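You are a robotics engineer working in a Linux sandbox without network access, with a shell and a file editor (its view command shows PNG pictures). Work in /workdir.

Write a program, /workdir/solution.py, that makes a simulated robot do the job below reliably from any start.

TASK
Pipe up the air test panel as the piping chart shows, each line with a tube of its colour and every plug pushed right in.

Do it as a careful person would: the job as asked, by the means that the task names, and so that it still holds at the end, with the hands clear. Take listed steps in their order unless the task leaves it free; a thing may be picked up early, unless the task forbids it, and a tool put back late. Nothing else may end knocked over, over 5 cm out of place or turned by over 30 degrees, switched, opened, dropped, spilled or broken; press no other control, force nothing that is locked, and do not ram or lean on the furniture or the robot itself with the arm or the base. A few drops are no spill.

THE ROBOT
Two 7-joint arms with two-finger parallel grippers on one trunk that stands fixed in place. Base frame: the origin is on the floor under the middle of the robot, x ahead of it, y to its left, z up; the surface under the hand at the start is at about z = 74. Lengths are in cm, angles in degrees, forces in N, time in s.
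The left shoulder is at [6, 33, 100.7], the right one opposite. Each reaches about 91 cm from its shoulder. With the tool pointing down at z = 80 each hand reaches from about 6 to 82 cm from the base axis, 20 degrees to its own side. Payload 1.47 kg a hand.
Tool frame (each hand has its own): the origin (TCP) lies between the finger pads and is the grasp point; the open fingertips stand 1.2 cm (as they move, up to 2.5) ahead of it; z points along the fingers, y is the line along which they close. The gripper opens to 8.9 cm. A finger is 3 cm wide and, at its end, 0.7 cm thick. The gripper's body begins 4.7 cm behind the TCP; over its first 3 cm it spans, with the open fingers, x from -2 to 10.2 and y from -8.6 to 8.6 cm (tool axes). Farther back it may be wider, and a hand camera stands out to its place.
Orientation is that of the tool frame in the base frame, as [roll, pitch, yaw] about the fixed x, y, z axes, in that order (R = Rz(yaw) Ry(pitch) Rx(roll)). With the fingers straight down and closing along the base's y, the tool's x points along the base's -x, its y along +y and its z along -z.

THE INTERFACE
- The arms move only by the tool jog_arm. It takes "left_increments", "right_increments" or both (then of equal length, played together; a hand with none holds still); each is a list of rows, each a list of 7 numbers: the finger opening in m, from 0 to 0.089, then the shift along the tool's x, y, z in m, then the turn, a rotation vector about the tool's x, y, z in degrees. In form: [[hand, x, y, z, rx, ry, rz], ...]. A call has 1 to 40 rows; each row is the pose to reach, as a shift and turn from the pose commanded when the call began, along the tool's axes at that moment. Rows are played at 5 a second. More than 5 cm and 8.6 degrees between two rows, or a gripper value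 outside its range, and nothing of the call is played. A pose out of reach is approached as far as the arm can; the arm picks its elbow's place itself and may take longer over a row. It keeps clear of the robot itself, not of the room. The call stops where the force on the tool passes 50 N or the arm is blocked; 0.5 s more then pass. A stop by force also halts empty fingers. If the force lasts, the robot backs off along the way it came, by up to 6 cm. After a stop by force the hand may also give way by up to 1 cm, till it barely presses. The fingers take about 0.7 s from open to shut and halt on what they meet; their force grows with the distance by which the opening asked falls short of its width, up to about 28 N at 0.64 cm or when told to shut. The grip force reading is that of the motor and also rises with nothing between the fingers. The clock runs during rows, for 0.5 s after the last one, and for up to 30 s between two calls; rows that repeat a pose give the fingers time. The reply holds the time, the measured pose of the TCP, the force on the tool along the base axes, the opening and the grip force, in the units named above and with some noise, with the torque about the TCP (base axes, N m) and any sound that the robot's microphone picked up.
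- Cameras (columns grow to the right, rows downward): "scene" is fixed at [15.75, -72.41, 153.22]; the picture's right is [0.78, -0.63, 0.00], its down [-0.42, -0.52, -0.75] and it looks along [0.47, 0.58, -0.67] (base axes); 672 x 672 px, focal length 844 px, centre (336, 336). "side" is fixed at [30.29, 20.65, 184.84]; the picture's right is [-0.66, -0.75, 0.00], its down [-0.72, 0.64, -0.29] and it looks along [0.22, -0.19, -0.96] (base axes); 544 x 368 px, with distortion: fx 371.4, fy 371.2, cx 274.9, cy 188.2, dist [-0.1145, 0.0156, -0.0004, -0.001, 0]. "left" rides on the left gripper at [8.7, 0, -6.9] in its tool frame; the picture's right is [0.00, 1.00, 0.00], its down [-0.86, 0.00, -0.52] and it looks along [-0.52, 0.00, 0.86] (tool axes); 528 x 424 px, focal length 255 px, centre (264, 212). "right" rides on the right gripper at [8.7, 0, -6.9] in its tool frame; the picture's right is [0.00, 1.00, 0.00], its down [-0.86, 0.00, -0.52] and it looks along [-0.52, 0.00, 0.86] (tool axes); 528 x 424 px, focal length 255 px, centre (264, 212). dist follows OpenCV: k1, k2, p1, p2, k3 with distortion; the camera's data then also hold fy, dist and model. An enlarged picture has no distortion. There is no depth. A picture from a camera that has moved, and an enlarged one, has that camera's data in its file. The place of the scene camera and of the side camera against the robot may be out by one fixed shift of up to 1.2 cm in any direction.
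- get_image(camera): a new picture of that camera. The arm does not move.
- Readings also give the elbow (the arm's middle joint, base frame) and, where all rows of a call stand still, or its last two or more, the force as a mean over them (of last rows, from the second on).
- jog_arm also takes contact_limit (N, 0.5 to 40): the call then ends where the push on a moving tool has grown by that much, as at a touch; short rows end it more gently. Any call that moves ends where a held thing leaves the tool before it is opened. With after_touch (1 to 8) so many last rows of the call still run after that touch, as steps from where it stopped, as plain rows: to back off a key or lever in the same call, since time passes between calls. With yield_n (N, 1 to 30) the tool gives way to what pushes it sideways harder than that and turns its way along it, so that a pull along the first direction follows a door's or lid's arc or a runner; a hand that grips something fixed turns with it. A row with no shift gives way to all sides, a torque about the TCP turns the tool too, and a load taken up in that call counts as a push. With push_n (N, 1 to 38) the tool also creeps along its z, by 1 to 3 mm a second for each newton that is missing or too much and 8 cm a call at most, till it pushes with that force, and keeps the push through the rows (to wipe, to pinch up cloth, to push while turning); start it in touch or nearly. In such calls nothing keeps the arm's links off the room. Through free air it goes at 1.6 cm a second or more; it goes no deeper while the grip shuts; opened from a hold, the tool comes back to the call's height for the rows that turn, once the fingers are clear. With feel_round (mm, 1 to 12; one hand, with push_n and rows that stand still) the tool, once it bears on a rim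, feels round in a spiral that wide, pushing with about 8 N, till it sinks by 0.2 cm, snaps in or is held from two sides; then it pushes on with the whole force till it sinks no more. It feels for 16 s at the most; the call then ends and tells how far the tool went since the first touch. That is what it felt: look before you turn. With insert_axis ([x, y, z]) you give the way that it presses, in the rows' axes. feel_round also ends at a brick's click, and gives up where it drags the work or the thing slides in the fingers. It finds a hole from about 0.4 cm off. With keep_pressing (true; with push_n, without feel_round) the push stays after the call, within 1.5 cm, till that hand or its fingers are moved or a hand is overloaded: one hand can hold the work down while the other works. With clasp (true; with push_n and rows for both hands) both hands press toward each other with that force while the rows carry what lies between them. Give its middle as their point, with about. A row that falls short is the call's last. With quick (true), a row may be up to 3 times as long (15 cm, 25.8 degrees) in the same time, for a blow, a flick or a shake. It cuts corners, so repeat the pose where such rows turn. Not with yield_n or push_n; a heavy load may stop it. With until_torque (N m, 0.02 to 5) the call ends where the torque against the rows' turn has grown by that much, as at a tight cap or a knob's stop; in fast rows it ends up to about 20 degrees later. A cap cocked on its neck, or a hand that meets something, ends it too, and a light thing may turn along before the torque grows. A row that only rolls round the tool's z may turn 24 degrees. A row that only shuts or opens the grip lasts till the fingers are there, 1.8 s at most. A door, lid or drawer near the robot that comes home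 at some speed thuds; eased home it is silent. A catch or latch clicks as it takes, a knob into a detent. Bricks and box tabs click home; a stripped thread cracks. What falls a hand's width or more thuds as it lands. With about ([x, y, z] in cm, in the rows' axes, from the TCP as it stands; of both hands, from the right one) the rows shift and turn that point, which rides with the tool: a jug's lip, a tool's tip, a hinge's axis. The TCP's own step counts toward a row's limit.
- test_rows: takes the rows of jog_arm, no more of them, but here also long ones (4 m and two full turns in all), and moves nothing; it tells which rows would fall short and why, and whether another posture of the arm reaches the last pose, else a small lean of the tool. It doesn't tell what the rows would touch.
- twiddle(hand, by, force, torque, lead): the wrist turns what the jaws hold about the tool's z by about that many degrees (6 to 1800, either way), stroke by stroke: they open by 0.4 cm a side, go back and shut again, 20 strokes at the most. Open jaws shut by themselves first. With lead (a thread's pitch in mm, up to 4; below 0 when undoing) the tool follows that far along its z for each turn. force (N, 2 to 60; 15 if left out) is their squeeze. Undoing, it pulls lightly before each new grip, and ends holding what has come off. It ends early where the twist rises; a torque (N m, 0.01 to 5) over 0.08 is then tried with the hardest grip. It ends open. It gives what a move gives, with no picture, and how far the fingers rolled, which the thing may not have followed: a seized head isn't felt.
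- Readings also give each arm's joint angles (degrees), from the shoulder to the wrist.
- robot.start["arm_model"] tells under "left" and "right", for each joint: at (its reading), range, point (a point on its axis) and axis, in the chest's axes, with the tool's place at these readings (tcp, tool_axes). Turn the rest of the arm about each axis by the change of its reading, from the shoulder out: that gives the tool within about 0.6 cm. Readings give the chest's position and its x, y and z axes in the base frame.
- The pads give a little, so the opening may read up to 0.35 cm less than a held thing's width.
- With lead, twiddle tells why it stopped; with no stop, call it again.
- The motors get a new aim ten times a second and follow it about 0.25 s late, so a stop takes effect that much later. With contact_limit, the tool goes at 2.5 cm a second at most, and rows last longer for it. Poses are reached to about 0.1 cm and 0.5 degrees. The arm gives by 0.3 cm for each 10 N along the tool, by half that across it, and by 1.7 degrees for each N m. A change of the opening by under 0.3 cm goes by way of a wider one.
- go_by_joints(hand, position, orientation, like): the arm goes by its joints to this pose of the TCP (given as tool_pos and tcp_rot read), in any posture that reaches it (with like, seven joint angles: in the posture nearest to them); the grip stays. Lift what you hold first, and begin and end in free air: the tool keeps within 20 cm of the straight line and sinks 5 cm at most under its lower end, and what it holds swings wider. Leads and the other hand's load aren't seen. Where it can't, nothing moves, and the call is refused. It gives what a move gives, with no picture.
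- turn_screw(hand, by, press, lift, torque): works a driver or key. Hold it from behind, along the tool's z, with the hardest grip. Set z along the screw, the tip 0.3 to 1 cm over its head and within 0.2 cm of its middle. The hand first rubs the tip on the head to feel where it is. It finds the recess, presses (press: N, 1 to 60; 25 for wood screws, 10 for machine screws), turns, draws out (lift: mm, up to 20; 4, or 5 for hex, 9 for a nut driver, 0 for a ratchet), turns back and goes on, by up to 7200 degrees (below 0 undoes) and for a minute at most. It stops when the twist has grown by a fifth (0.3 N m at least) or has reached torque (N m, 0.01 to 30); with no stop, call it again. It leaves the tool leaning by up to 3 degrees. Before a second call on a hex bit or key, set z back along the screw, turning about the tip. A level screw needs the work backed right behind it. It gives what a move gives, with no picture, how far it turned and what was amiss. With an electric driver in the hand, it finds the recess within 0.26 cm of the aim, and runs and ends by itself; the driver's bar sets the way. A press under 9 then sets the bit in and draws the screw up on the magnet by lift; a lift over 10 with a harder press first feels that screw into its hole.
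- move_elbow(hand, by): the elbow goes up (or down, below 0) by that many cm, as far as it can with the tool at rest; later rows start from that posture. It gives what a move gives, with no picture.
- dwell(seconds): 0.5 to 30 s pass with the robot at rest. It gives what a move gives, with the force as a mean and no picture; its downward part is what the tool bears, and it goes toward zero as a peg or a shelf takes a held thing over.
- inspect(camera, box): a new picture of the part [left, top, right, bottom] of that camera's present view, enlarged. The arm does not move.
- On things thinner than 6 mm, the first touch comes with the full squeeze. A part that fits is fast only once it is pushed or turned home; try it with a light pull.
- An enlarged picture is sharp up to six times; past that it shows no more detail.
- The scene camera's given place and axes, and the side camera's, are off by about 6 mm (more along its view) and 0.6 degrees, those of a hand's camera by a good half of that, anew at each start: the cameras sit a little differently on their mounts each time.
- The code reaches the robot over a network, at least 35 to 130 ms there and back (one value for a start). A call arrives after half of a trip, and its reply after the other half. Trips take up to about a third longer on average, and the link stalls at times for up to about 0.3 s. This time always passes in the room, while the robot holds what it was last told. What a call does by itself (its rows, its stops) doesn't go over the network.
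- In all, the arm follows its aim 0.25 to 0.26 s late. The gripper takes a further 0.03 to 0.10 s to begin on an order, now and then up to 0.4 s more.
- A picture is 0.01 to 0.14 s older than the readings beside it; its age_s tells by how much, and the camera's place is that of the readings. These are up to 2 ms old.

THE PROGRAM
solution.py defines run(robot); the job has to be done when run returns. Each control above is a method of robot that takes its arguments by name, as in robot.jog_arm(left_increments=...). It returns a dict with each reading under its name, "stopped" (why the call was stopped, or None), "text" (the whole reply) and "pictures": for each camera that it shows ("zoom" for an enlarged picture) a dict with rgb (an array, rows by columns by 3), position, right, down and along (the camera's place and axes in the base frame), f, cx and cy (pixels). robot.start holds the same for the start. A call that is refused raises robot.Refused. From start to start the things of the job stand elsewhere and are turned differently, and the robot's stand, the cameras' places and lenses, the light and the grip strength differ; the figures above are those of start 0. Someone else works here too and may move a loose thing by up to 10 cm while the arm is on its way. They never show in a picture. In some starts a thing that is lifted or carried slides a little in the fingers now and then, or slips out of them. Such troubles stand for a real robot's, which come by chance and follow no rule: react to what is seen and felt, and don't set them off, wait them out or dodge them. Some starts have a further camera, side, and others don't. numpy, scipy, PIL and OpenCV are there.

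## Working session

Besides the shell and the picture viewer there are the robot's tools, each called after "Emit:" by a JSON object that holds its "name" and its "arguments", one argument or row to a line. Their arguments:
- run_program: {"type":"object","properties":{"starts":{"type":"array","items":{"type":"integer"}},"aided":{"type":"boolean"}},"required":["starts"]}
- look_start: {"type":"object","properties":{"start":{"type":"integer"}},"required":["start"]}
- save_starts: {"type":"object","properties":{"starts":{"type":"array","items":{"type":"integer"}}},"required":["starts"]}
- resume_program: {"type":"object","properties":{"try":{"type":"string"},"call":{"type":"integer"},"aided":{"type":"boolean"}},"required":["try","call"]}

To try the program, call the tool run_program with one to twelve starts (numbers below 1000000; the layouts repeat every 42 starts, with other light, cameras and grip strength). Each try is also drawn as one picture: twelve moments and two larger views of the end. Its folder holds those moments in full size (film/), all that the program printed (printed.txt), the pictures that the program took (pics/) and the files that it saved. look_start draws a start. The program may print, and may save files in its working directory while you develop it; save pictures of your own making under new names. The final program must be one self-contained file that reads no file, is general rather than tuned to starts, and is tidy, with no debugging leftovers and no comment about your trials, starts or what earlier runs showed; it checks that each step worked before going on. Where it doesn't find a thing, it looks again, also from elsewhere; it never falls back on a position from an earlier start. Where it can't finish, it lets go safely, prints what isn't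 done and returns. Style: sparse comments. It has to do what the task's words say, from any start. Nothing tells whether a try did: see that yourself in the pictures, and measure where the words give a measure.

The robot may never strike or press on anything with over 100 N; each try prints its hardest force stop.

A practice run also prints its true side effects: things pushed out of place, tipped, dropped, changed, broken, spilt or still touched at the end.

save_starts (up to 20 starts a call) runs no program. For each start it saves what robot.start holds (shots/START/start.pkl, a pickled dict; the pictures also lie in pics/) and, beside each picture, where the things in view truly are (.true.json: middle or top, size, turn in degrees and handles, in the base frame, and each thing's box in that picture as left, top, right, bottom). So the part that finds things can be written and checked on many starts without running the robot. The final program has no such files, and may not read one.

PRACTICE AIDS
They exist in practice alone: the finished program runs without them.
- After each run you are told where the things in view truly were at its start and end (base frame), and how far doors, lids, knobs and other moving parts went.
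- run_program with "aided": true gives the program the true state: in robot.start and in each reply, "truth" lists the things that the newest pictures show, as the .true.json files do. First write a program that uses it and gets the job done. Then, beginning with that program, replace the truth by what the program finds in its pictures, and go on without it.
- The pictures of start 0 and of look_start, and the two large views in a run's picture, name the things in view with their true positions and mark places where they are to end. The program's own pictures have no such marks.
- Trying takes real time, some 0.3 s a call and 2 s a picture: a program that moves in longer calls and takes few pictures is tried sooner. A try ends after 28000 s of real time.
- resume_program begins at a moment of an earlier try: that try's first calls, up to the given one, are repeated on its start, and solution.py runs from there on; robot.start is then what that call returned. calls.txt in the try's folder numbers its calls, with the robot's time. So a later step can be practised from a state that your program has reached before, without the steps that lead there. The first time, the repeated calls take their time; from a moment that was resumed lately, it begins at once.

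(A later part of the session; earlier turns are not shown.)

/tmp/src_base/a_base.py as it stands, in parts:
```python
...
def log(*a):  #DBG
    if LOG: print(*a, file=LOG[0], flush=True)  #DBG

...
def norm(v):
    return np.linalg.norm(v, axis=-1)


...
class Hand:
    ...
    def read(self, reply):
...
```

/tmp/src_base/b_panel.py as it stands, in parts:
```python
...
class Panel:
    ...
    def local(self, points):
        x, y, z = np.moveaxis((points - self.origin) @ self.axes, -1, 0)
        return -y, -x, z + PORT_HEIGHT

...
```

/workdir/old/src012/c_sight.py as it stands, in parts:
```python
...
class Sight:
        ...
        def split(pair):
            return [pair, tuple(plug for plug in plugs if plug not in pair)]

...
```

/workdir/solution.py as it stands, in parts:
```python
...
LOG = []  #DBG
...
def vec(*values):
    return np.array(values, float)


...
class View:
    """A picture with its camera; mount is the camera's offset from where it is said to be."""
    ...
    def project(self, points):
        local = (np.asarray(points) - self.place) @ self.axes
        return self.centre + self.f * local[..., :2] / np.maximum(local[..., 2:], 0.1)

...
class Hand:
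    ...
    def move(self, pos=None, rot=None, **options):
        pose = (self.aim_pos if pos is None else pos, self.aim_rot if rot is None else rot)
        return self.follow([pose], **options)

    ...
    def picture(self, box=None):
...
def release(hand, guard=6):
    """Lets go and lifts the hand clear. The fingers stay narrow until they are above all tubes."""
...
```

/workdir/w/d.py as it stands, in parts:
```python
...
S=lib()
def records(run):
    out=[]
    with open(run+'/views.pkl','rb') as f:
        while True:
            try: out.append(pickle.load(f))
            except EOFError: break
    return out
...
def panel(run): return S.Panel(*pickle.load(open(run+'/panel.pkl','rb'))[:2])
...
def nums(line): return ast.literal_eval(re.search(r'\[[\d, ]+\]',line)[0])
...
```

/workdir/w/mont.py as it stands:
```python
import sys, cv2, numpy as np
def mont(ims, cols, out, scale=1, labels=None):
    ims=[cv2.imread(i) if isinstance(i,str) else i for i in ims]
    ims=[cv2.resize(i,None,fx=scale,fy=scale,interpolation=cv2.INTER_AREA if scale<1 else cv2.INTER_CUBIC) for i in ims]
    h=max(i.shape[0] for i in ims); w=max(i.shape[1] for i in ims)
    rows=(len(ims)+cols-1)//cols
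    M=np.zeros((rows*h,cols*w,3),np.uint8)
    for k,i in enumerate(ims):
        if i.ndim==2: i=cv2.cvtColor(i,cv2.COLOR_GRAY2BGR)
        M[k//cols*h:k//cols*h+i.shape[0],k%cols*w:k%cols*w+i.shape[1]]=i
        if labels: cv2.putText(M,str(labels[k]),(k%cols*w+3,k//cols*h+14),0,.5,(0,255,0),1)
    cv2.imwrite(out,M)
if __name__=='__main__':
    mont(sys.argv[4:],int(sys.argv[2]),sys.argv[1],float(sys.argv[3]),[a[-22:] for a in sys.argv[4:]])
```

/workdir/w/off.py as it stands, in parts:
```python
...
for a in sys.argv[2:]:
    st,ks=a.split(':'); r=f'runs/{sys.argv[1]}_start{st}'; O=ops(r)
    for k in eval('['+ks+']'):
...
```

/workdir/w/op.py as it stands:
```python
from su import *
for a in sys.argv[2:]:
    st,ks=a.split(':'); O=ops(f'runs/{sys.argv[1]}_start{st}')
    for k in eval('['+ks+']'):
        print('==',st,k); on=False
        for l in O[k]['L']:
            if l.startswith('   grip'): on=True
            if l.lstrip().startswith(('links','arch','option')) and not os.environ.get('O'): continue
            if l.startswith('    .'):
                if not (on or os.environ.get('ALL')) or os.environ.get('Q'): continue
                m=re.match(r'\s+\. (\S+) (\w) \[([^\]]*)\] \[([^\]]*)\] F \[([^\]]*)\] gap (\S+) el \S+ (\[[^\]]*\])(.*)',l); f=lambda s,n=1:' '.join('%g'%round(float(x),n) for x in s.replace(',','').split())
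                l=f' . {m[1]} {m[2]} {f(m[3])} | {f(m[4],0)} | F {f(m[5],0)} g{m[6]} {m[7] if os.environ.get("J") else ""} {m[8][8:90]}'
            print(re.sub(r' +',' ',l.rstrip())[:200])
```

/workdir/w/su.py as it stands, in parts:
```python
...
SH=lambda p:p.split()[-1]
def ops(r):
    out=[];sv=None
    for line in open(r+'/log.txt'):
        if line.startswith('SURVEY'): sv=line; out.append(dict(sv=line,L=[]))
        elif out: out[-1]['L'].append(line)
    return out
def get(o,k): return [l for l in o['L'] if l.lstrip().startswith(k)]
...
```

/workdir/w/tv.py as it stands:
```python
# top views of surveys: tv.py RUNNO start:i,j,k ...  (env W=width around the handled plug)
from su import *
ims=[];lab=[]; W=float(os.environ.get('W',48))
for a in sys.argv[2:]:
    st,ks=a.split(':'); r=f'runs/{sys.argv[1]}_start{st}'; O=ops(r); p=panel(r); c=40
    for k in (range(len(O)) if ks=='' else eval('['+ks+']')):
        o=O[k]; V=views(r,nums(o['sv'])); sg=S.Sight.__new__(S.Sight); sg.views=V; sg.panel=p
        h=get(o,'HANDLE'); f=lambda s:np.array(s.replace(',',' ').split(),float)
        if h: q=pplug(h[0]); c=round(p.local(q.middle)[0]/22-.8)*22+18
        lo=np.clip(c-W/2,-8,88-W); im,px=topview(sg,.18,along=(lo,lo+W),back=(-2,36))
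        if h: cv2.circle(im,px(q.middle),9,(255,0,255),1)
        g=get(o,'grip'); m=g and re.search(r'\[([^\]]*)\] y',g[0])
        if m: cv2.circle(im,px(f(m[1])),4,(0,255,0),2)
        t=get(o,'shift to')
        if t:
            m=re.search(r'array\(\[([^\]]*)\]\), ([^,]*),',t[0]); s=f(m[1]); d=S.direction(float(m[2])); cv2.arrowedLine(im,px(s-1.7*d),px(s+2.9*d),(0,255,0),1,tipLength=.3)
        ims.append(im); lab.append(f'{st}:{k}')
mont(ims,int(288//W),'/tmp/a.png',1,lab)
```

```bash
cd /workdir; ./py w/su.py 'runs/020*'; grep -n "EXTRA" runs/020_start93/log.txt | grep -iv "snap\|touch" | cut -c1-420 | head -8
```

```text
46 971.5 OK 0:DOWN2 1:B 2:UP0 3:A 4:OUT0 5:IN^ 6:AIR2 7:E 8:CUP2(n22) 9:VAC 10:SHUT0 11:D(n16) 12:OPEN~tu 13:OPEN^0 14:C 15:-
93 1236.3 OK 0:SHUT0 1:D 2:C^!the_sleeve[passed its] 3:C2 4:OPEN 5:AIR^0 6:E^ 7:CUP0 8:VAC~tu[HOOKED] 9:VAC~tu[HOOKED] 10:VAC^!the_plug[HOOKED] 11:VAC~tu 12:VAC^!go_in(n38)(nosnap)[RESEAT][EMPTY] 13:DOWN2 14:B 15:A2 16:UP 17:IN^0 18:OUT 19:VAC!was_seen 20:VAC(n15) 21:-
136 924.6 OK 0:B0 1:C0 2:DOWN 3:OPEN 4:A2 5:UP 6:IN^0 7:OUT 8:E^0(n22) 9:AIR 10:CUP^0 11:VAC^ 12:SHUT0 13:D 14:-
179 1131.4 OK 0:AIR2[lower end] 1:E 2:SHUT^0 3:D 4:OUT0 5:IN 6:DOWN0 7:B 8:OPEN^0 9:C~tu 10:C~tu 11:C 12:CUP~tu 13:CUP0 14:VAC~tu[HOOKED] 15:VAC^(n20) 16:UP^0 17:A 18:-
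222 927.5 OK 0:D1 1:SHUT 2:E0 3:AIR 4:OPEN0 5:C~tu 6:C 7:CUP0 8:VAC^ 9:B0 10:DOWN 11:IN0(n19) 12:OUT 13:UP^0 14:A 15:-
265 1226.3 OK 0:UP2[lower end] 1:A 2:SHUT0 3:D 4:OPEN2 5:C(n14) 6:CUP1 7:VAC 8:AIR^0 9:E~tu 10:E^!the_plug[HOOKED] 11:E^!on_something 12:E~tu 13:E 14:OUT~st 15:OUT!the_way0[lower end] 16:B~tu 17:DOWN1 18:B~tu 19:B 20:IN0 21:OUT 22:-
309 1026.8 OK 0:AIR2 1:E[lower end] 2:SHUT~st 3:IN2[lower end] 4:OUT 5:SHUT~st 6:C^0[lower end] 7:OPEN 8:CUP0 9:VAC~tu 10:VAC 11:B0 12:DOWN^ 13:UP0 14:A 15:SHUT~st 16:SHUT0[lower end] 17:D^ 18:-
352 1036.8 OK 0:E0 1:AIR(n16) 2:DOWN0(nosnap) 3:B 4:IN^0 5:OUT 6:VAC2[thud] 7:CUP[thud] 8:SHUT^1 9:D 10:OPEN0 11:C~tu 12:C~tu 13:C(nosnap) 14:UP^0 15:A(n27)(nosnap)[RESEAT] 16:-
396 1033.4 OK 0:D0 1:SHUT 2:OUT2 3:IN~st 4:IN~st 5:IN 6:UP^2(n19) 7:A 8:C2 9:OPEN 10:E0 11:AIR 12:CUP0 13:VAC^(nosnap) 14:DOWN1(n14)(nosnap) 15:B~tu 16:B(n15)[RESEAT] 17:-
439 994.8 OK 0:E1(nosnap)[lower end] 1:AIR 2:CUP0 3:VAC[lower end] 4:OUT1 5:IN 6:DOWN0 7:B 8:UP^0 9:A^ 10:SHUT~st 11:OPEN0(nosnap)[lower end] 12:C 13:SHUT0 14:D^(n14)[RESEAT] 15:-
482 1070.7 OK 0:OPEN1 1:C 2:E~tu 3:CUP0 4:VAC 5:E2 6:AIR~tu 7:AIR~tu 8:AIR~tu 9:AIR 10:B1 11:DOWN 12:IN^0 13:OUT^ 14:SHUT^0 15:D 16:UP~tu 17:UP0 18:A 19:-
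526 990.6 OK 0:C0[lower end] 1:OPEN 2:E0(n16) 3:AIR^ 4:CUP0 5:VAC^ 6:DOWN2 7:B(n27) 8:UP0 9:A 10:OUT0 11:IN^!the_way 12:IN 13:SHUT~tu 14:SHUT0 15:D^ 16:-
187:    . 166.2 r [ 47.4  -27.47  77.45] [179.8, -15.6, 33.4] F [ 1.64 -1.99  6.45] gap 1.38 el -30.93 [ 13   8  -2 149  38  10 -60] EXTRA {'stopped': 'stopped in row 1 (right hand): the force on the tool passed its limit at 100 N (the readings are from after the stop); the commanded pose is now the measured on'}
568:    . 536.6 r [ 40.23 -37.94  78.08] [-179.7, -0.3, -14.9] F [ 4.9  2.  -0.2] gap 0.61 el -33.47 [  0  -1  -8 155   0  26   6] EXTRA {'stopped': "stopped in row 8 (right hand): the force on the tool changed by as much as was asked; the commanded pose now lies on the row's line, as far along as the tool go"}
569:    . 538.4 r [ 40.39 -38.04  76.66] [-180.0, -0.4, -14.6] F [5.3 2.  1.8] gap 0.61 el -33.81 [  0   2  -8 155   1  23   6] EXTRA {'stopped': "stopped in row 6 (right hand): the force on the tool changed by as much as was asked; the commanded pose now lies on the row's line, as far along as the tool go"}
572:    . 547.4 r [ 40.14 -38.29  91.09] [179.4, -0.4, -15.1] F [ 4.3  1.8 -3.2] gap 8.83 el -33.43 [ -1 -21  -7 147  -4  53  10] EXTRA {'stopped': "stopped in row 6 (right hand): the force on the tool changed by as much as was asked; the commanded pose now lies on the row's line, as far along as the tool go"}
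615:    . 575.9 r [ 39.94 -39.27  77.76] [-180.0, -0.5, -1.7] F [3.9 2.8 1.5] gap 0.62 el -33.81 [  2   0 -12 155   0  25  -9] EXTRA {'stopped': "stopped in row 9 (right hand): the force on the tool changed by as much as was asked; the commanded pose now lies on the row's line, as far along as the tool go"}
616:    . 577.5 r [ 40.05 -39.22  76.61] [-179.9, -0.7, -1.8] F [5.  2.4 0.7] gap 0.62 el -33.95 [  2   2 -12 155   2  22 -10] EXTRA {'stopped': "stopped in row 5 (right hand): the force on the tool changed by as much as was asked; the commanded pose now lies on the row's line, as far along as the tool go"}
619:    . 585.9 r [ 39.99 -39.32  89.52] [179.7, -0.5, -2.3] F [ 4.4  1.9 -2. ] gap 8.85 el -33.94 [  0 -19 -10 149  -5  50  -4] EXTRA {'stopped': "stopped in row 5 (right hand): the force on the tool changed by as much as was asked; the commanded pose now lies on the row's line, as far along as the tool go"}
656:    . 611.7 r [ 53.19 -31.25  81.12] [179.2, -20.3, -5.9] F [-2.3 -2.1 -2. ] gap 2.91 el -31.69 [ 14   9 -13 145 -14   7  21] EXTRA {'stopped': "stopped in row 4 (right hand): the force on the tool changed by as much as was asked; the commanded pose now lies on the row's line, as far along as the tool go"}
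```

```bash
cd /workdir && J=1 ./py w/op.py 020 93:2,8 | cut -c1-170; sed -n 187p runs/020_start93/log.txt | cut -c250-700; ./py w/tv.py 020 93:2,3,8,9,10,11,12,13,19,20 265:9,10,11,12,13,15,16 179:9,10,11,14,15 352:6,7
```

```text
== 93 2
HANDLE 145.0 <white [ 47.78 -26.85 74.65] y35.4 p0.0 L0.88> VALVE C right tries 0
CLOSE [29, 28, 27] [ 47.78 -26.85 74.65]
 fitted <white [ 47.76 -26.82 74.65] y33.2 p-0.0 L0.86> [('white plug', [48.3, -26.5, 74.7], -57.0, 90)]
 direct <sleeve DIRECT right [ 47.51 -26.99 74.65] y33 t15.0 open2.9 a-0.3 rooms[1.95 1.95] entry[-0.55 0.84] c1.6>
 grip <sleeve DIRECT right [ 47.51 -26.99 74.65] y33 t15.0 open2.9 a-0.3 rooms[1.95 1.95] entry[-0.55 0.84] c1.6>
 . 157.3 l 31.9 36 108 | 180 -15 0 | F -0 -0 -0 g8.91 [ -9 -57 0 145 2 77 -9]
 . 158.9 r 46.4 -26.5 85 | 180 -15 33 | F 0 0 1 g0.31 [ 15 -7 -7 151 13 23 -37]
 . 162.4 r 46.9 -27.4 78.6 | 180 -15 33 | F -1 1 0 g0.31 [ 15 5 -6 150 30 12 -52]
 . 163.4 r 46.9 -27.4 78.6 | 180 -15 33 | F -0 0 -0 g2.89 [ 15 5 -6 150 31 12 -53]
 . 165.2 r 47.2 -27.4 77.2 | 180 -15 33 | F 2 -2 4 g2.95 [ 14 9 -3 150 37 10 -58]
 down [ 0.19 -0.1 0.29] [ 2.4 -2.1 4. ]
 . 166.2 r 47.4 -27.5 77.5 | 180 -16 33 | F 2 -2 6 g1.38 [ 13 8 -2 149 38 10 -60] 'stopped': 'stopped in row 1 (right hand): the force on the tool passed its limit
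 gap 1.38
 . 181.8 r 55.3 -24.9 105.9 | 179 -26 0 | F 0 -1 1 g0.0 [ 69 -24 -51 124 -35 50 35]
 . 185.9 r 53.4 -24.7 114.6 | 180 -15 0 | F -0 -0 -0 g0.0 [ 75 -19 -52 102 -22 76 26]
SETBACK <run_path>.Setback: the fingers do not hold the sleeve
 . 187.4 r 53.4 -24.8 114.6 | 180 -15 -0 | F -0 -0 0 g2.62 [ 75 -19 -52 102 -22 76 26]
 . 188.1 r 53.4 -24.8 114.6 | 180 -15 -0 | F 0 0 0 g2.62 [ 75 -19 -52 102 -22 76 26]
 . 189.3 r 53.4 -24.8 114.6 | 180 -15 -0 | F 0 -0 -0 g8.87 [ 75 -19 -52 102 -22 76 26]
 . 192.0 r 34.1 -42.5 111.9 | 180 -17 -0 | F -0 -0 0 g8.87 [-23 -48 0 135 6 77 -24]
 . 194.6 l 34.2 2.6 111.8 | -180 -16 -0 | F 1 -0 -0 g8.91 [ 19 -24 28 116 -1 74 46]
== 93 8
HANDLE 511.2 <yellow [ 58.63 -38.64 74.65] y-41.4 p0.0 L1.00> EJECTOR VAC right tries 0
CLOSE [65, 64, 63] [ 58.63 -38.64 74.65]
 fitted <yellow [ 58.57 -38.52 74.82] y-41.0 p-7.2 L0.94> []
 direct None
CLOSE [68, 67, 66] [ 43.64 -38.05 74.45]
 other <tube shift right [ 43.73 -37.9 75.5 ] y-8 t0.0 open2.1 a-16.1 rooms[1.95 1.95] entry[0. 0.] c12.4>
 grip <tube shift right [ 43.73 -37.9 75.5 ] y-8 t0.0 open2.1 a-16.1 rooms[1.95 1.95] entry[0. 0.] c12.4>
 . 529.3 r 43.8 -37.9 79.2 | -180 0 -8 | F 1 -0 0 g2.2 [ 0 3 -8 147 1 30 0]
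 . 531.4 r 43.7 -38 77 | 180 -0 -8 | F 0 -0 1 g2.2 [ 0 7 -8 148 2 26 -1]
 down [ 0.01 -0.09 0.05] [ 0. -0.5 1.1]
 . 533.3 r 43.8 -38 77.1 | 180 -0 -8 | F 0 0 0 g0.55 [ 0 7 -8 148 2 26 -1]
 gap 0.55
 shift to [ 32.13 -38.58 75.85] (array([ 45.95, -44.02, 74.65]), -60.1256471705149, 2.1894645757184694, 10.182046343954074)
 . 536.6 r 40.2 -37.9 78.1 | -180 -0 -15 | F 5 2 -0 g0.61 [ 0 -1 -8 155 0 26 6] 'stopped': "stopped in row 8 (right hand): the force on the tool changed by as muc
 . 538.4 r 40.4 -38 76.7 | -180 -0 -15 | F 5 2 2 g0.61 [ 0 2 -8 155 1 23 6] 'stopped': "stopped in row 6 (right hand): the force on the tool changed by as muc
 . 540.0 r 40.4 -38 76.7 | -180 -1 -15 | F 1 0 0 g2.64 [ 0 2 -8 155 1 22 6]
 . 544.0 r 40.1 -38.2 85 | 180 -0 -14 | F 3 2 -2 g2.64 [ -1 -13 -8 152 -3 41 8]
 . 547.4 r 40.1 -38.3 91.1 | 179 -0 -15 | F 4 2 -3 g8.83 [ -1 -21 -7 147 -4 53 10] 'stopped': "stopped in row 6 (right hand): the force on the tool changed by as muc
 HOOKED [ 4.3 1.8 -3.2]
 . 549.2 r 42.3 -37.3 89.5 | -180 -0 -15 | F -1 0 0 g8.83 [ 0 -15 -7 145 -2 50 10]
 . 551.2 r 42.2 -37.3 93 | 180 -0 -15 | F 0 0 -2 g8.83 [ 0 -18 -6 142 -2 56 10]
 . 552.6 r 38.7 -32.5 112.2 | -180 -14 -0 | F 0 -1 -0 g8.89 [ 1 -40 0 130 0 76 2]
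 after the stop); the commanded pose is now the measured on'}
```

View /tmp/a.png

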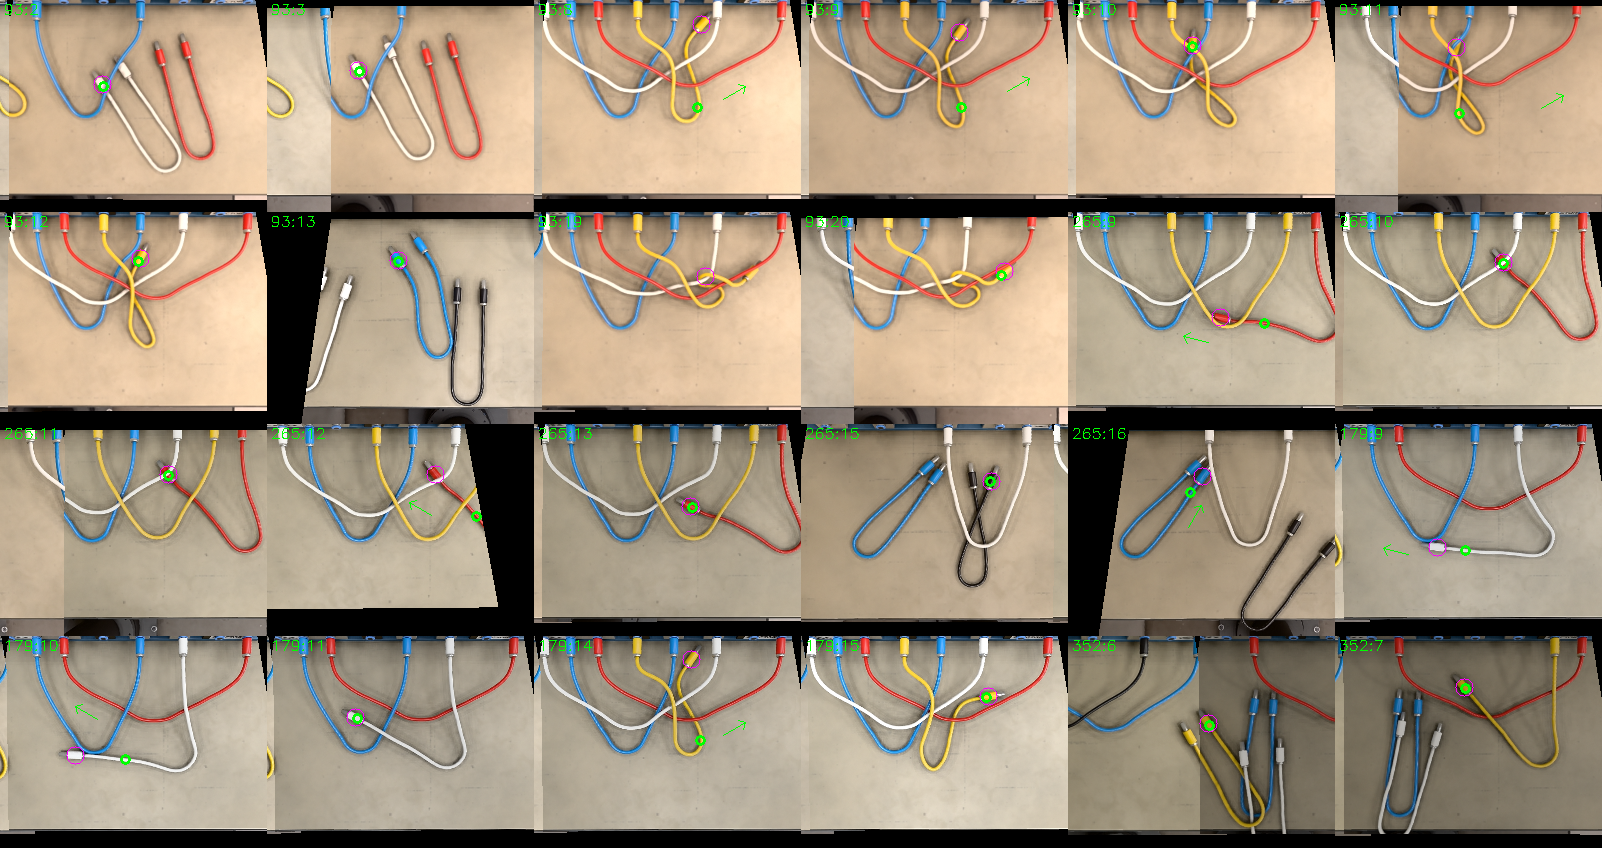

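```bash
cd /workdir && ./py - <<'EOF'
from su import *
rows=[]
for r in sorted(glob.glob('runs/01[69]_*')+glob.glob('runs/020_*')):
    for k,o in enumerate(ops(r)):
        g=get(o,'grip'); d=get(o,'down')
        if not g or not d or 'None' in g[0]: continue
        a,b=[np.array(x.split(),float) for x in re.findall(r'\[([^\]]*)\]',d[0])]
        i=o['L'].index(d[0]); st='stopped' in o['L'][i-1]
        nx=re.search(r'F \[([^\]]*)\] gap (\S+)',o['L'][i+1+st]) if get(o,'gap') else None
        sb=get(o,'SETBACK'); rows.append((r[5:].replace('_start',':')+':'+str(k),g[0].split()[1][1:3]+('^' if 'entry[0. 0.]' not in g[0] else ''),round(a[2],2),round(b[2],1),round(S.norm(b[:2]),1),'S'*st,nx and (round(S.norm(np.array(nx[1].split(),float)),1),nx[2]),'_'.join(sb[0].split()[-2:]) if sb else ''))
print(len(rows))
for x in sorted(rows,key=lambda x:-x[2]):
    if x[2]>.13 or x[3]>3 or x[4]>3: print(*x)
print(np.percentile([x[2] for x in rows],[5,25,50,75,90]),np.percentile([x[3] for x in rows],[5,25,50,75,90]))
EOF
grep -h "SEAT GATE" runs/020_start265/log.txt runs/020_start352/log.txt;  Q=1 ./py w/op.py 020 265:2 352:10 | grep "PUSHED\|nudge" | cut -c1-70
```

```text
566
016:8:3 sl^ 1.72 0.1 4.4 S None on_something
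020:265:11 sl^ 1.62 0.2 3.2 S None on_something
016:1:14 tu^ 1.28 1.1 1.7 S None on_something
016:34:9 sl^ 1.28 0.9 1.4 S None on_something
016:1:7 sl^ 1.06 1.4 2.6 S None on_something
019:38:22 sl 0.99 0.2 1.0 S None on_something
016:38:5 sl^ 0.92 -0.3 0.5 S None on_something
016:3:15 sl^ 0.91 1.3 3.5 S None on_something
016:33:3 sl^ 0.85 2.4 2.1 S None on_something
016:8:22 sl 0.81 -0.1 0.4 S None on_something
016:41:11 sl^ 0.71 3.1 0.9 S None on_something
016:7:14 sl^ 0.71 -0.4 1.5 S None on_something
016:17:4 sl^ 0.65 2.7 2.5 S None on_something
019:1:13 tu 0.58 0.5 1.2 S None on_something
019:1:14 tu 0.57 1.9 1.2 S None on_something
016:1:17 sl^ 0.55 0.0 2.7 S None on_something
016:1:16 tu^ 0.52 1.5 0.9 S None on_something
016:1:15 tu 0.51 1.6 0.9 S None on_something
016:17:3 sl^ 0.51 1.9 3.7 S None on_something
016:34:10 tu 0.5 0.7 0.2 S None on_something
016:38:23 tu 0.49 2.4 0.2 S None on_something
016:33:4 sl^ 0.44 3.2 5.1  (1.9, '1.37') 
016:0:1 sl 0.43 0.5 0.5 S (0.6, '1.27') the_sleeve
016:41:25 sl 0.42 1.9 1.1 S (0.5, '0.0') the_sleeve
016:41:9 tu 0.41 2.4 0.8 S None on_something
016:1:18 tu 0.4 1.9 0.2 S None on_something
016:14:17 sl^ 0.39 1.1 4.2  (1.7, '1.35') 
016:17:5 sl^ 0.39 3.2 5.8  (2.8, '1.41') 
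016:7:11 sl 0.36 1.7 0.4 S (0.1, '1.35') 
016:1:19 tu 0.33 0.3 0.7 S None on_something
016:3:8 sl^ 0.33 3.0 0.8 S (3.0, '1.19') the_sleeve
019:41:8 sl^ 0.33 1.7 4.0  (3.3, '1.27') too_shallow
020:136:3 sl 0.33 2.3 0.3 S (0.5, '1.35') 
016:41:14 sl^ 0.32 1.2 1.8  (4.5, '2.44') the_sleeve
016:7:3 sl^ 0.31 3.5 4.7  (8.7, '1.25') the_sleeve
016:1:8 sl^ 0.29 2.4 3.4  (1.8, '1.36') 
020:93:2 sl^ 0.29 4.0 3.2  (6.9, '1.38') the_sleeve
016:41:3 sl 0.28 0.0 0.5  (0.3, '1.31') 
016:0:12 sl^ 0.27 1.2 3.7  (3.3, '1.42') 
016:3:14 sl^ 0.27 1.9 3.5  (3.0, '1.41') 
016:33:13 sl^ 0.27 2.7 6.4  (3.7, '1.35') 
016:14:8 sl^ 0.26 1.1 3.7  (1.7, '1.38') 
016:14:7 sl^ 0.24 2.2 3.9  (4.3, '0.0') the_sleeve
016:34:5 sl^ 0.22 2.5 4.2  (2.3, '1.36') 
016:8:13 sl^ 0.22 1.5 1.3  (0.9, '1.39') 
019:8:24 sl^ 0.22 0.6 3.3  (2.4, '1.43') 
020:352:15 sl 0.22 0.3 0.6  (0.2, '1.43') 
016:14:5 sl^ 0.2 2.0 5.5  (3.0, '1.36') 
019:8:6 sl^ 0.2 2.3 3.3  (4.4, '1.41') was_lifted
020:439:0 sl 0.2 -0.1 0.5  (0.3, '1.41') 
016:8:19 sl 0.19 0.9 0.2 S (0.5, '1.35') 
016:1:9 sl^ 0.18 2.0 2.6  (2.0, '1.37') go_in
016:8:4 sl^ 0.17 2.8 3.5  (4.3, '1.37') 
019:41:12 tu 0.17 0.4 0.1  (0.1, '0.55') 
020:396:13 sl^ 0.17 1.9 4.0  (5.5, '1.4') 
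020:93:17 sl^ 0.17 2.2 0.1  (1.0, '1.4') 
016:0:31 sl 0.16 -0.6 0.4  (0.2, '1.4') the_way
016:41:16 tu 0.16 2.0 1.8  (0.6, '0.55') 
016:7:9 sl^ 0.16 1.8 3.2  (3.7, '1.38') 
016:1:2 sl^ 0.15 1.4 3.3  (4.1, '1.41') 
016:3:16 sl^ 0.15 1.4 3.6  (4.2, '1.41') 
016:38:22 sl^ 0.15 3.2 4.3  (3.2, '1.4') 
020:179:15 sl^ 0.15 2.2 2.5  (1.7, '1.42') 
020:352:11 tu 0.15 0.4 0.7  (0.3, '0.57') 
016:0:11 sl 0.14 0.5 0.7  (0.3, '1.39') 
016:21:4 sl 0.14 1.8 0.7  (0.4, '1.38') 
016:34:7 sl 0.14 -1.3 0.2  (0.2, '1.4') 
019:1:10 sl 0.14 -0.1 0.6  (0.1, '1.41') 
019:8:20 sl 0.14 0.1 0.7  (0.4, '1.38') 
020:309:15 st 0.14 -0.4 0.7  (0.2, '0.82') 
020:396:8 sl 0.13 3.1 1.4  (2.0, '1.4') 
016:34:22 sl^ 0.11 1.7 3.6  (3.2, '1.42') 
016:34:16 sl^ 0.08 1.6 4.3  (2.9, '1.41') 
016:7:5 sl^ 0.06 2.9 3.1  (3.0, '1.39') 
020:439:14 sl^ -0.0 1.9 3.1  (2.0, '1.4') 
016:17:9 sl^ -0.01 1.3 3.1  (2.6, '1.38') 
016:34:17 sl^ -0.01 1.1 3.2  (2.0, '1.42') 
020:136:10 sl^ -0.01 1.4 3.3  (2.5, '1.37') 
016:14:0 sl -0.02 6.0 0.4  (6.1, '1.42') 
016:14:9 sl^ -0.03 3.1 0.7  (3.8, '1.41') 
020:482:14 sl^ -0.03 3.7 1.0  (4.2, '1.41') 
016:38:26 tu -0.05 4.3 1.9  (0.2, '0.5') 
016:41:22 sl^ -0.05 2.8 5.0  (3.7, '1.41') 
016:7:8 sl -0.05 5.0 3.4  (4.7, '1.36') 
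020:352:0 sl -0.07 3.4 1.9  (4.2, '1.4') 
020:93:14 sl -0.07 3.2 1.2  (2.5, '1.34') 
016:41:24 sl -0.08 3.3 0.4 S (2.0, '1.4') 
[-0.1  -0.05  0.    0.06  0.16] [-0.7 -0.1  0.3  0.9  1.9]
   SEAT GATE SHUT blue 0.12 1.0 0.63 [164, 165]
   SEAT GATE OPEN white 0.0 1.0 0.5 [166, 167]
   SEAT GATE SHUT blue -0.08 1.0 0.63 [124, 125]
   SEAT GATE OPEN white 0.12 1.0 0.55 [126, 127]
 nudge [-0.3 0.03 -0.06] [-0.25 -0.05 -0.12] 1.41
 nudge [ 0.18 0.01 -0.01] [-2.7 -0.38 -0.2 ] 1.41
 nudge [ 0.2 0.01 -0.19] [-6.57 0.34 -0.24] 1.41
 nudge [ 0.65 0. -0.21] [-3.97 -0.22 -2.4 ] 1.41
 nudge [ 1.06 -0.01 -0.25] [-4.9 0.42 -0.3 ] 1.41
 nudge [ 1.25 0.01 -0.34] [-12.6 -0.44 1.94] 1.41
 nudge [ 1.35 0.01 -0.44] [-16.68 -0.1 2.35] 1.41
 nudge [ 1.87 0.05 -0.45] [-13.68 0.9 -0.07] 1.41 snap
 nudge [ 1.87 0.03 -0.35] [ 1.26 -0.03 -10.96] 1.41 snap
 nudge [ 1.88 0.03 -0.32] [ 4.14 -0.24 -11.78] 1.41 snap
 PUSHED snap True depth 1.87 pull -4.1 [ 1.88 0.03 -0.32]
 nudge [ 1.87 0.03 -0.33] [-3.22 -0.73 -3.62] 1.41 snap
 nudge [-0.21 0.04 -0. ] [0.18 0.21 0.17] 1.39 snapsnap
 nudge [ 0.27 0.06 -0.01] [-0.2 -0.67 -0.22] 1.39 snapsnap
 nudge [ 0.53 -0. -0.03] [-3.02 -0.7 0.97] 1.39 snapsnap
 nudge [ 0.88 0.02 -0.04] [-3.28 -0.77 0.56] 1.39 snapsnap
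 nudge [ 1.07 0.02 -0.05] [-6.68 -0.28 1.24] 1.39 snapsnap
 nudge [ 1.28 0. -0.21] [-14.08 -0.5 2.51] 1.39 snapsnap
 nudge [ 1.8 0.04 -0.31] [-13.21 0.16 1.63] 1.39 snapsnap
 nudge [ 1.8 0.05 -0.29] [ 9.58 0.35 -9.73] 1.39 snapsnap
 PUSHED snap True depth 1.8 pull -9.6 [ 1.8 0.05 -0.29]
 nudge [ 1.78 0.04 -0.27] [-4.08 -0.36 -2.2 ] 1.39 snapsnap
```

```bash
cd /workdir && cat > w/se.py <<'EOF'
from su import *
rows=[]
for r in sorted(sum((glob.glob(g) for g in sys.argv[1:]),[])):
    O=ops(r); txt=open(r+'/log.txt').read(); p=panel(r); R=records(r)
    for k,o in enumerate(O):
        pl=get(o,'PLUGGED')
        if not pl: continue
        port=pl[0].strip()[8:]; L=o['L'][:o['L'].index(pl[0])]
        N=[[np.array(x.split(),float) for x in re.findall(r'\[([^\]]*)\]',l)] for l in L if l.lstrip().startswith('nudge')]
        seat=re.findall(r'SEAT '+port+r' \w+ (\S+)',txt)
        def true(n):
            t=[p.local(np.array(t['centre'])) for m in n for t in R[m-1]['truth'] or [] if t['name'].endswith('plug')]
            x=[t['centre'][0] for m in n for t in R[m-1]['truth'] or [] if t['name'].endswith('plug') and S.norm(np.array(t['centre'])-p.port(port))<2]
            return round((0.4-x[0]+2.5)%5-2.5,1) if x else None
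        rows.append((r[5:].replace('_start',':')+':'+str(k),SH(port),round(max(-n[1][0] for n in N[-6:]),1),'snap True' in ''.join(L),seat,true(nums(O[k+1]['sv'])),true(nums(O[-1]['sv']))))
for lo,hi in ((0,14),(14,16),(16,19),(19,23),(23,50)):
    X=[x for x in rows if lo<=x[2]<hi and x[4]]
    print(lo,hi,len(X),'seat',np.percentile([float(x[4][0]) for x in X],[10,50,90,100]),'true',np.unique([x[5] for x in X if x[5] is not None],return_counts=True))
for x in rows:
    if (x[4] and float(x[4][0])>.07) or not x[3] or (x[6] or 0)>.15: print(*x)
EOF
./py w/se.py 'runs/020_*' 'runs/019_*'
```

```text
0 14 65 seat [-0.08 -0.04  0.04  0.12] true (array([0. , 0.1]), array([42,  5]))
14 16 64 seat [-0.08 -0.04  0.04  0.12] true (array([0. , 0.1, 0.2]), array([43,  3,  1]))
16 19 65 seat [-0.08 -0.04  0.04  0.16] true (array([0. , 0.1, 0.2]), array([46,  3,  2]))
19 23 34 seat [-0.08 -0.02  0.04  0.12] true (array([0. , 0.1]), array([17,  4]))
23 50 15 seat [-0.04  0.12  0.35  0.8 ] true (array([0. , 0.2, 0.3, 0.4, 0.8]), array([4, 1, 1, 2, 1]))
019:0:11 AIR 25.2 False ['0.24', '-0.08'] None None
019:1:7 OUT 23.3 True ['0.12'] 0.0 0.0
019:1:10 UP 15.3 True ['0.08'] 0.0 0.0
019:38:2 DOWN 16.4 True ['0.16', '0.0'] 0.1 0.0
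019:41:0 OUT 25.2 False ['0.8', '0.04'] 0.8 0.0
019:41:16 SHUT 12.9 True ['0.08'] 0.1 0.1
019:8:0 OPEN 18.0 True ['0.08'] 0.1 0.1
019:8:5 IN 15.6 True ['0.08'] 0.0 0.1
020:136:3 OPEN 21.6 True ['0.08'] 0.1 0.1
020:222:0 D 12.8 True ['0.08'] 0.1 0.1
020:265:0 UP 14.1 True ['0.08'] 0.1 0.1
020:265:2 SHUT 16.7 True ['0.12'] 0.2 0.2
020:265:21 OUT 16.3 True ['0.08'] 0.0 0.0
020:309:13 UP 12.6 True ['0.08'] 0.0 0.0
020:352:2 DOWN 26.3 False ['0.4', '0.0', '0.0'] 0.4 0.0
020:352:10 OPEN 14.1 True ['0.12'] 0.2 0.2
020:352:13 C 26.0 False ['0.28', '0.0'] 0.3 0.0
020:352:14 UP 17.5 True ['0.12', '0.16', '0.0', '0.0'] 0.1 0.0
020:396:2 OUT 13.8 True ['0.08', '0.08'] 0.1 0.1
020:396:6 UP 19.6 True ['0.08', '0.0'] 0.0 0.0
020:396:13 VAC 26.7 False ['0.04'] None None
020:396:14 DOWN 30.2 False ['0.28', '-0.04'] 0.2 0.0
020:439:0 E 27.5 False ['0.12', '0.12'] None None
020:439:6 DOWN 14.2 True ['0.12', '0.12'] 0.1 0.1
020:439:11 OPEN 34.2 False ['0.28', '0.0'] 0.4 0.1
020:482:10 B 12.6 True ['0.12'] 0.1 0.1
020:526:14 SHUT 22.0 True ['0.12'] 0.1 0.1
020:93:0 SHUT 18.0 True ['0.16', '-0.04', '-0.04'] 0.2 0.0
020:93:7 CUP 12.5 True ['0.12', '0.08'] None None
020:93:17 IN 14.8 True ['0.12'] 0.1 0.1
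```

```bash
cd /workdir && cat > w/nu.py <<'EOF'
from su import *
for a in sys.argv[2:]:
    st,ks=a.split(':'); O=ops(f'runs/{sys.argv[1]}_start{st}')
    for k in eval('['+ks+']'):
        o=O[k]; g=get(o,'grip'); print('==',st,k,g and ' '.join(re.findall(r' (left|right) .* (t\d+).* (a\S+) ',g[0])[0]), [re.sub(r' +',' ',h[h.index('tip')+4:].strip()) for h in get(o,'HELD')]); s=''
        for l in o['L']:
            if l.lstrip().startswith('nudge'):
                a,b=[np.array(x.split(),float) for x in re.findall(r'\[([^\]]*)\]',l)]; s+='%.2f/%.1f/%.1f:%.0f,%.0f,%.0f  '%(*a,-b[0],*b[1:])
            elif l.startswith('    .') and 'snap' in l: s+='SNAP '
            elif 'PUSHED' in l or 'RESEAT' in l: s+='| '
        print(s)
EOF
./py w/nu.py 020 352:2,13,15 396:13,14 439:0,11 46:8 526:7; ./py w/nu.py 019 41:0 0:11
```

```text
== 352 2 left t15 a-0.3 ["[70.17 25.72 78.86] [('blue plug', [67.9, 25.7, 78.9], -90.0, 90)]"]
-0.38/-0.0/0.0:0,-0,-0  0.31/0.0/-0.0:0,1,-1  0.55/0.0/-0.0:4,2,1  0.83/0.0/-0.0:4,1,-0  1.01/0.0/-0.0:6,1,1  1.21/0.0/-0.2:13,2,2  1.37/-0.0/-0.4:17,2,3  1.38/0.0/-0.4:26,1,6  1.38/0.0/-0.4:-7,-1,-11  | 1.38/0.0/-0.4:3,0,-6  
== 352 13 right t15 a-0.3 ["[70.11 -7.25 78.91] [('white plug', [67.8, -7.2, 78.9], -89.0, 88)]"]
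-0.38/0.0/-0.0:0,-0,-0  0.14/0.1/0.0:4,-2,1  0.48/0.0/-0.1:5,-2,2  0.81/0.0/-0.1:4,-1,1  1.03/0.0/-0.1:9,-2,3  1.14/0.1/-0.2:16,-4,5  1.68/0.0/-0.1:15,-2,4  1.82/0.0/-0.1:20,-2,6  2.42/0.0/0.2:21,-3,7  2.99/0.0/0.4:19,-2,7  2.99/0.0/0.4:26,-4,10  2.99/0.0/0.5:-11,6,-7  | 3.00/0.0/0.4:4,1,0  
== 352 15 left t15 a-0.3 ["[69.88 1.57 78.7 ] [('white plug', [67.6, 1.6, 78.7], -89.0, 90)]"]
-0.44/0.1/-0.0:-0,0,-0  -0.31/-0.0/0.2:-0,0,-0  -0.31/-0.0/0.0:-0,-0,-0  0.30/0.0/0.0:-0,1,-1  0.48/0.0/0.0:3,0,1  0.86/-0.0/-0.0:3,1,1  1.07/-0.0/-0.0:8,2,2  1.23/-0.1/-0.1:14,4,3  SNAP 1.63/-0.0/-0.2:15,3,3  1.61/0.1/0.1:-2,-1,-2  1.61/0.1/0.2:-6,-3,-3  | 1.60/0.1/0.1:1,-0,1  | 1.22/0.0/-0.1:10,1,3  1.39/0.0/-0.3:16,2,3  SNAP 1.83/0.0/-0.2:15,2,3  1.83/0.0/-0.2:-8,-1,-9  | 1.82/0.0/-0.2:3,-0,-0  | 1.47/-0.0/-0.1:9,2,3  1.61/-0.0/-0.2:14,3,4  1.72/-0.0/-0.3:19,4,3  1.74/-0.0/-0.3:34,6,10  1.73/-0.0/-0.2:-12,-4,-10  | 1.73/-0.0/-0.2:3,-2,-3  | 1.42/-0.1/-0.1:12,8,4  SNAP 1.57/-0.1/-0.1:13,6,3  1.58/0.0/0.1:-5,-2,-4  | 1.58/0.0/0.1:2,2,0  
== 396 13 right t15 a-0.3 ['[ 54.65 -36.52 78.66] []']
-0.41/0.1/-0.0:-0,1,-0  0.01/0.1/-0.0:6,1,1  0.52/-0.0/0.1:5,-0,0  0.91/0.0/-0.0:3,-0,-0  1.05/0.0/-0.1:7,0,1  1.15/0.1/-0.3:15,-0,2  1.48/0.1/-0.4:18,0,3  1.86/0.1/-0.3:19,1,3  1.87/0.1/-0.3:27,1,6  1.88/0.1/0.1:2,-0,-4  1.88/0.1/0.1:-3,0,-6  1.88/0.1/0.2:-7,-0,-6  | 1.88/0.1/0.2:-1,-0,-0  
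== 396 14 left t15 a-0.3 ["[55.04 30.44 78.69] [('blue plug', [52.6, 30.5, 78.6], -90.0, 90)]"]
-0.36/-0.0/-0.0:0,-0,-0  0.17/0.0/-0.0:0,-0,-0  0.44/0.0/-0.0:3,1,0  0.84/0.0/-0.0:3,0,-0  1.03/0.0/-0.1:8,1,1  1.15/0.0/-0.2:13,0,2  1.60/0.0/-0.4:13,1,0  1.62/0.0/-0.4:21,0,3  1.63/0.0/-0.4:30,1,7  1.60/0.0/-0.2:-2,0,-12  1.60/0.0/-0.2:-2,2,-12  1.60/0.0/-0.2:-2,1,-9  1.59/0.0/-0.2:-5,1,-6  | 1.60/0.0/-0.2:-1,0,-1  
== 439 0 right t15 a-0.3 ['[ 64.93 -11.11 78.97] []']
-0.38/0.1/-0.1:0,-0,-0  0.30/-0.1/-0.1:0,-0,-0  0.51/-0.1/-0.0:2,-1,0  0.79/-0.0/-0.1:4,-1,-0  1.13/-0.0/-0.1:7,-2,0  1.24/0.0/-0.3:13,-3,2  1.56/-0.0/-0.4:15,-3,1  1.80/-0.0/-0.4:17,-2,2  1.80/-0.0/-0.4:27,-5,6  1.80/-0.0/-0.2:-4,4,-9  | 1.80/-0.0/-0.2:3,1,-4  
== 439 11 right t22 a-0.2 ["[ 64.86 -30.49 78.85] [('white plug', [62.6, -30.5, 78.9], -90.0, 90)]"]
-0.40/0.0/-0.1:0,0,-0  0.29/0.0/-0.1:1,-1,0  0.52/-0.0/-0.0:2,-1,1  0.90/-0.0/-0.1:3,-0,0  1.09/-0.1/-0.2:7,-1,2  1.24/-0.0/-0.3:15,-0,2  1.67/-0.0/-0.4:14,-0,1  1.67/-0.0/-0.4:24,-1,4  1.68/-0.0/-0.4:34,0,9  1.67/-0.0/-0.2:-6,0,-11  | 1.66/-0.0/-0.2:2,0,-9  
== 46 8 right t15 a-0.3 ['[ 59.77 -12.59 78.75] []']
-0.38/-0.0/-0.1:-0,0,-0  0.13/0.1/-0.1:3,-0,-1  0.14/0.1/-0.1:12,-1,2  0.12/-0.1/0.3:3,0,-1  -0.25/-0.0/0.4:-0,0,-0  -0.36/-0.1/0.4:-0,-0,-0  -0.38/0.0/0.3:-0,-0,-0  0.10/-0.0/0.2:3,-0,-0  0.10/0.0/0.1:10,-2,2  0.15/-0.0/-0.1:2,0,-0  -0.28/0.1/-0.2:-0,-0,-0  -0.32/-0.1/-0.2:0,-0,0  -0.38/0.0/-0.3:-0,0,-0  0.27/0.1/-0.4:0,0,-1  0.61/0.1/-0.5:2,1,-3  0.73/0.1/-0.5:6,0,-2  1.08/0.1/-0.5:9,0,-1  1.21/0.1/-0.5:14,-1,1  1.57/0.1/-0.4:17,-2,3  SNAP 1.71/0.1/-0.5:22,-2,6  1.71/0.1/-0.4:-6,4,-8  | 1.72/0.1/-0.4:3,1,-2  
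== 526 7 left t15 a-0.3 ["[59.68 -2.71 78.7 ] [('blue plug', [57.4, -2.7, 78.7], -91.0, 90)]"]
-0.30/-0.1/0.0:-0,0,-0  0.19/-0.0/-0.0:2,2,1  0.55/0.0/-0.0:7,3,3  -0.25/0.0/0.1:0,1,-0  -0.29/-0.1/0.3:-0,1,-0  0.06/-0.1/0.2:4,1,0  0.08/-0.1/0.1:9,2,1  0.11/0.1/-0.2:1,-1,1  -0.24/0.1/-0.2:0,1,-0  -0.38/0.0/-0.2:0,1,-0  -0.38/-0.0/-0.3:-0,1,-0  0.05/-0.1/-0.4:4,1,1  0.05/-0.1/-0.4:12,3,3  0.25/0.1/0.6:-1,-2,-3  -0.24/0.1/0.7:0,0,-0  -0.34/0.0/0.7:-0,0,-0  -0.43/0.1/0.6:0,0,0  0.24/0.0/0.5:1,1,-1  0.47/0.1/0.6:4,2,0  0.61/0.1/0.5:8,4,1  0.87/0.0/0.5:11,3,1  1.04/0.0/0.3:14,3,1  1.28/0.0/0.2:18,4,0  SNAP 1.74/-0.0/0.1:16,3,-2  1.74/0.0/0.1:-3,-4,-8  1.75/0.0/0.1:-5,-3,-8  | 1.75/0.0/0.1:2,-1,-4  
== 41 0 left t15 a-0.3 ["[54.78 39.4 78.77] [('black plug', [52.6, 39.4, 78.7], -91.0, 96)]"]
-0.34/-0.0/0.1:0,-0,-0  0.28/0.0/-0.1:1,2,-1  0.42/0.1/-0.1:4,1,-2  0.76/0.0/-0.1:6,3,-0  0.90/0.0/-0.2:12,2,2  1.00/0.0/-0.4:19,2,4  1.06/0.0/-0.6:25,-1,5  1.03/-0.0/-0.1:-2,3,-6  0.98/-0.0/-0.0:-3,2,-5  0.87/-0.0/0.0:-4,1,-4  | 0.86/-0.0/0.0:0,-2,-0  
== 0 11 right t15 a-0.3 ['[ 64.98 -46. 78.86] []']
-0.37/-0.0/-0.0:0,0,-0  0.24/0.0/-0.1:1,1,-1  0.46/0.0/-0.1:3,1,-3  0.74/0.1/-0.1:4,2,-1  0.95/0.0/-0.1:11,3,2  1.11/-0.0/-0.2:17,2,3  1.24/0.0/-0.3:22,3,3  1.47/-0.0/-0.4:25,3,4  1.51/0.0/-0.1:-4,-1,-8  | 1.50/0.0/-0.1:2,-1,-5  
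```

```bash
cd /workdir && grep -n " 16[2-6]\.[0-9] s" runs/020_start93/calls.txt; cat > exp/e3.py <<'EOF'

def run(robot):
    LOG.extend([open('log.txt', 'w'), open('views.pkl', 'wb')])
    h = Hand(robot, 'right'); h.opening = 2.9
    h.picture([150, 150, 378, 333])
    o = Hand(robot, 'left')
    p = vec(47.5, -27, 74.7)
    r = robot.get_image(camera='scene'); v = View(r['pictures']['scene']); c = v.project(p)
    robot.inspect(camera='scene', box=[int(c[0]-56), int(c[1]-66), int(c[0]+56), int(c[1]+46)])
    for op in (2.5, 2.1, 1.7, 1.3, 0.0):
        h.move(opening=op, hold=1, free=False)
        robot.inspect(camera='scene', box=[int(c[0]-56), int(c[1]-66), int(c[0]+56), int(c[1]+46)])
    h.picture([150, 150, 378, 333])
    release(h)
EOF
cat src/*.py exp/e3.py > solution.py
```

```text
98:98 162.4 s jog_arm
99:99 163.4 s jog_arm
100:100 165.2 s jog_arm
101:101 166.2 s jog_arm
```

Emit:
{"name": "resume_program", "arguments": {
  "try": "020_start93",
  "call": 100,
  "aided": true
}}

```text
start 93: the program ran to its end; ended at 186 s after 17 calls; force stops 0; side effects: none; picture: runs/021_start93/film.png
truly, at the start (base frame, cm): black air tube middle [37.1, -0.4, 74.4]; black plug middle [49.0, 1.5, 74.7], turned -92.0 degrees; black plug middle [48.7, -3.3, 74.7], turned -92.0 degrees; white air tube middle [39.3, 27.5, 74.4]; white plug middle [51.2, 25.9, 74.7], turned -109.0 degrees; white plug middle [49.6, 21.4, 74.7], turned -109.0 degrees; blue air tube middle [44.9, -23.7, 74.4]; blue plug middle [55.5, -19.0, 74.7], turned -69.0 degrees; blue plug middle [57.2, -23.5, 74.7], turned -70.0 degrees; white air tube middle [39.9, -34.9, 74.4]; white plug middle [48.4, -26.4, 74.7], turned -57.0 degrees; white plug middle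 [51.0, -30.4, 74.7], turned -57.0 degrees; blue air tube middle [45.7, 6.3, 74.4]; blue plug middle [55.1, 12.5, 74.7], turned -56.0 degrees; blue plug middle [57.8, 8.5, 74.7], turned -56.0 degrees; red air tube middle [42.8, -42.7, 74.4]
truly, at the end (base frame, cm): black air tube middle [37.1, -0.4, 74.4]; black plug middle [49.0, 1.5, 74.7], turned -92.0 degrees; black plug middle [48.7, -3.3, 74.7], turned -92.0 degrees; white air tube middle [39.3, 27.5, 74.4]; white plug middle [51.2, 25.9, 74.7], turned -109.0 degrees; white plug middle [49.6, 21.4, 74.7], turned -109.0 degrees; blue air tube middle [49.6, -24.1, 76.9]; blue plug middle [60.4, -16.7, 78.8], turned -89.0 degrees; blue plug middle [60.2, -33.5, 78.8], turned -91.0 degrees; white air tube middle [38.8, -33.9, 74.4]; white plug middle [45.1, -23.2, 74.7], turned -45.0 degrees; white plug middle [51.2, -30.8, 74.7], turned -64.0 degrees; blue air tube middle [45.7, 6.3, 74.4]; blue plug middle [55.1, 12.5, 74.7], turned -56.0 degrees; blue plug middle [57.8, 8.5, 74.7], turned -56.0 degrees; red air tube middle [42.8, -42.7, 74.4]
```

```bash
cd /workdir && cut -c1-170 runs/021_start93/log.txt | sed 's/  */ /g'; ./py - <<'EOF'
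from d import *
fs=sorted(glob.glob('runs/021_start93/pics/*zoom*.png')); print(len(fs))
ims=[cv2.imread(f) for f in fs]; ims=[cv2.resize(i,(int(400*i.shape[1]/i.shape[0]),400)) for i in ims]
cv2.imwrite('/tmp/a.png',np.hstack([ims[0],ims[1],ims[-2],ims[-1]]))
EOF
```

```text
 . 165.2 r [ 47.13 -27.45 77.15] [179.5, -15.0, 33.4] F [ 1.3 -1. 3. ] gap 2.94 el -30.93 [ 14 9 -3 150 37 10 -58] 
 . 165.2 l [ 32.02 35.98 107.98] [-180.0, -15.0, 0.0] F [ 0.6 0.4 -0.7] gap 8.91 el 29.86 [ -8 -57 0 145 2 77 -9] 
 . 166.4 r [ 47.22 -27.48 77.17] [179.5, -15.2, 33.3] F [ 2.93 -2.08 4.44] gap 2.55 el -30.93 [ 13 9 -3 150 38 9 -59] 
 . 167.6 r [ 47.23 -27.46 77.22] [179.4, -15.5, 33.2] F [ 4.04 -2.51 4.09] gap 2.21 el -30.93 [ 13 9 -2 150 38 9 -60] 
 . 168.9 r [ 47.31 -27.53 77.19] [179.1, -15.3, 33.0] F [ 4.48 -2.73 3.01] gap 1.93 el -30.93 [ 14 9 -3 150 37 9 -58] 
 . 174.7 r [ 47.32 -27.54 77.17] [179.0, -15.4, 33.1] F [ 5.72 -2.91 3.08] gap 1.71 el -30.97 [ 14 9 -3 150 38 8 -58] 
 . 176.1 r [ 47.35 -27.55 77.22] [179.2, -15.4, 33.0] F [ 5.36 -2.81 2.87] gap 1.4 el -30.94 [ 13 9 -3 150 38 9 -59] 
 . 178.2 r [ 47.45 -27.59 77.31] [178.9, -15.6, 33.0] F [-0.43 0.49 0.56] gap 2.59 el -30.94 [ 13 9 -2 150 38 8 -58] 
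 . 181.9 r [ 46.98 -27.42 84.48] [179.6, -14.8, 33.2] F [0.1 0.1 0.4] gap 2.59 el -33.26 [ 14 -6 -7 150 15 22 -40] 
 . 185.9 r [ 47.19 -27.59 93.19] [179.8, -14.8, 33.2] F [-0.1 -0.1 -0.2] gap 8.89 el -34.4 [ 11 -17 -6 144 8 39 -34] 
8
```

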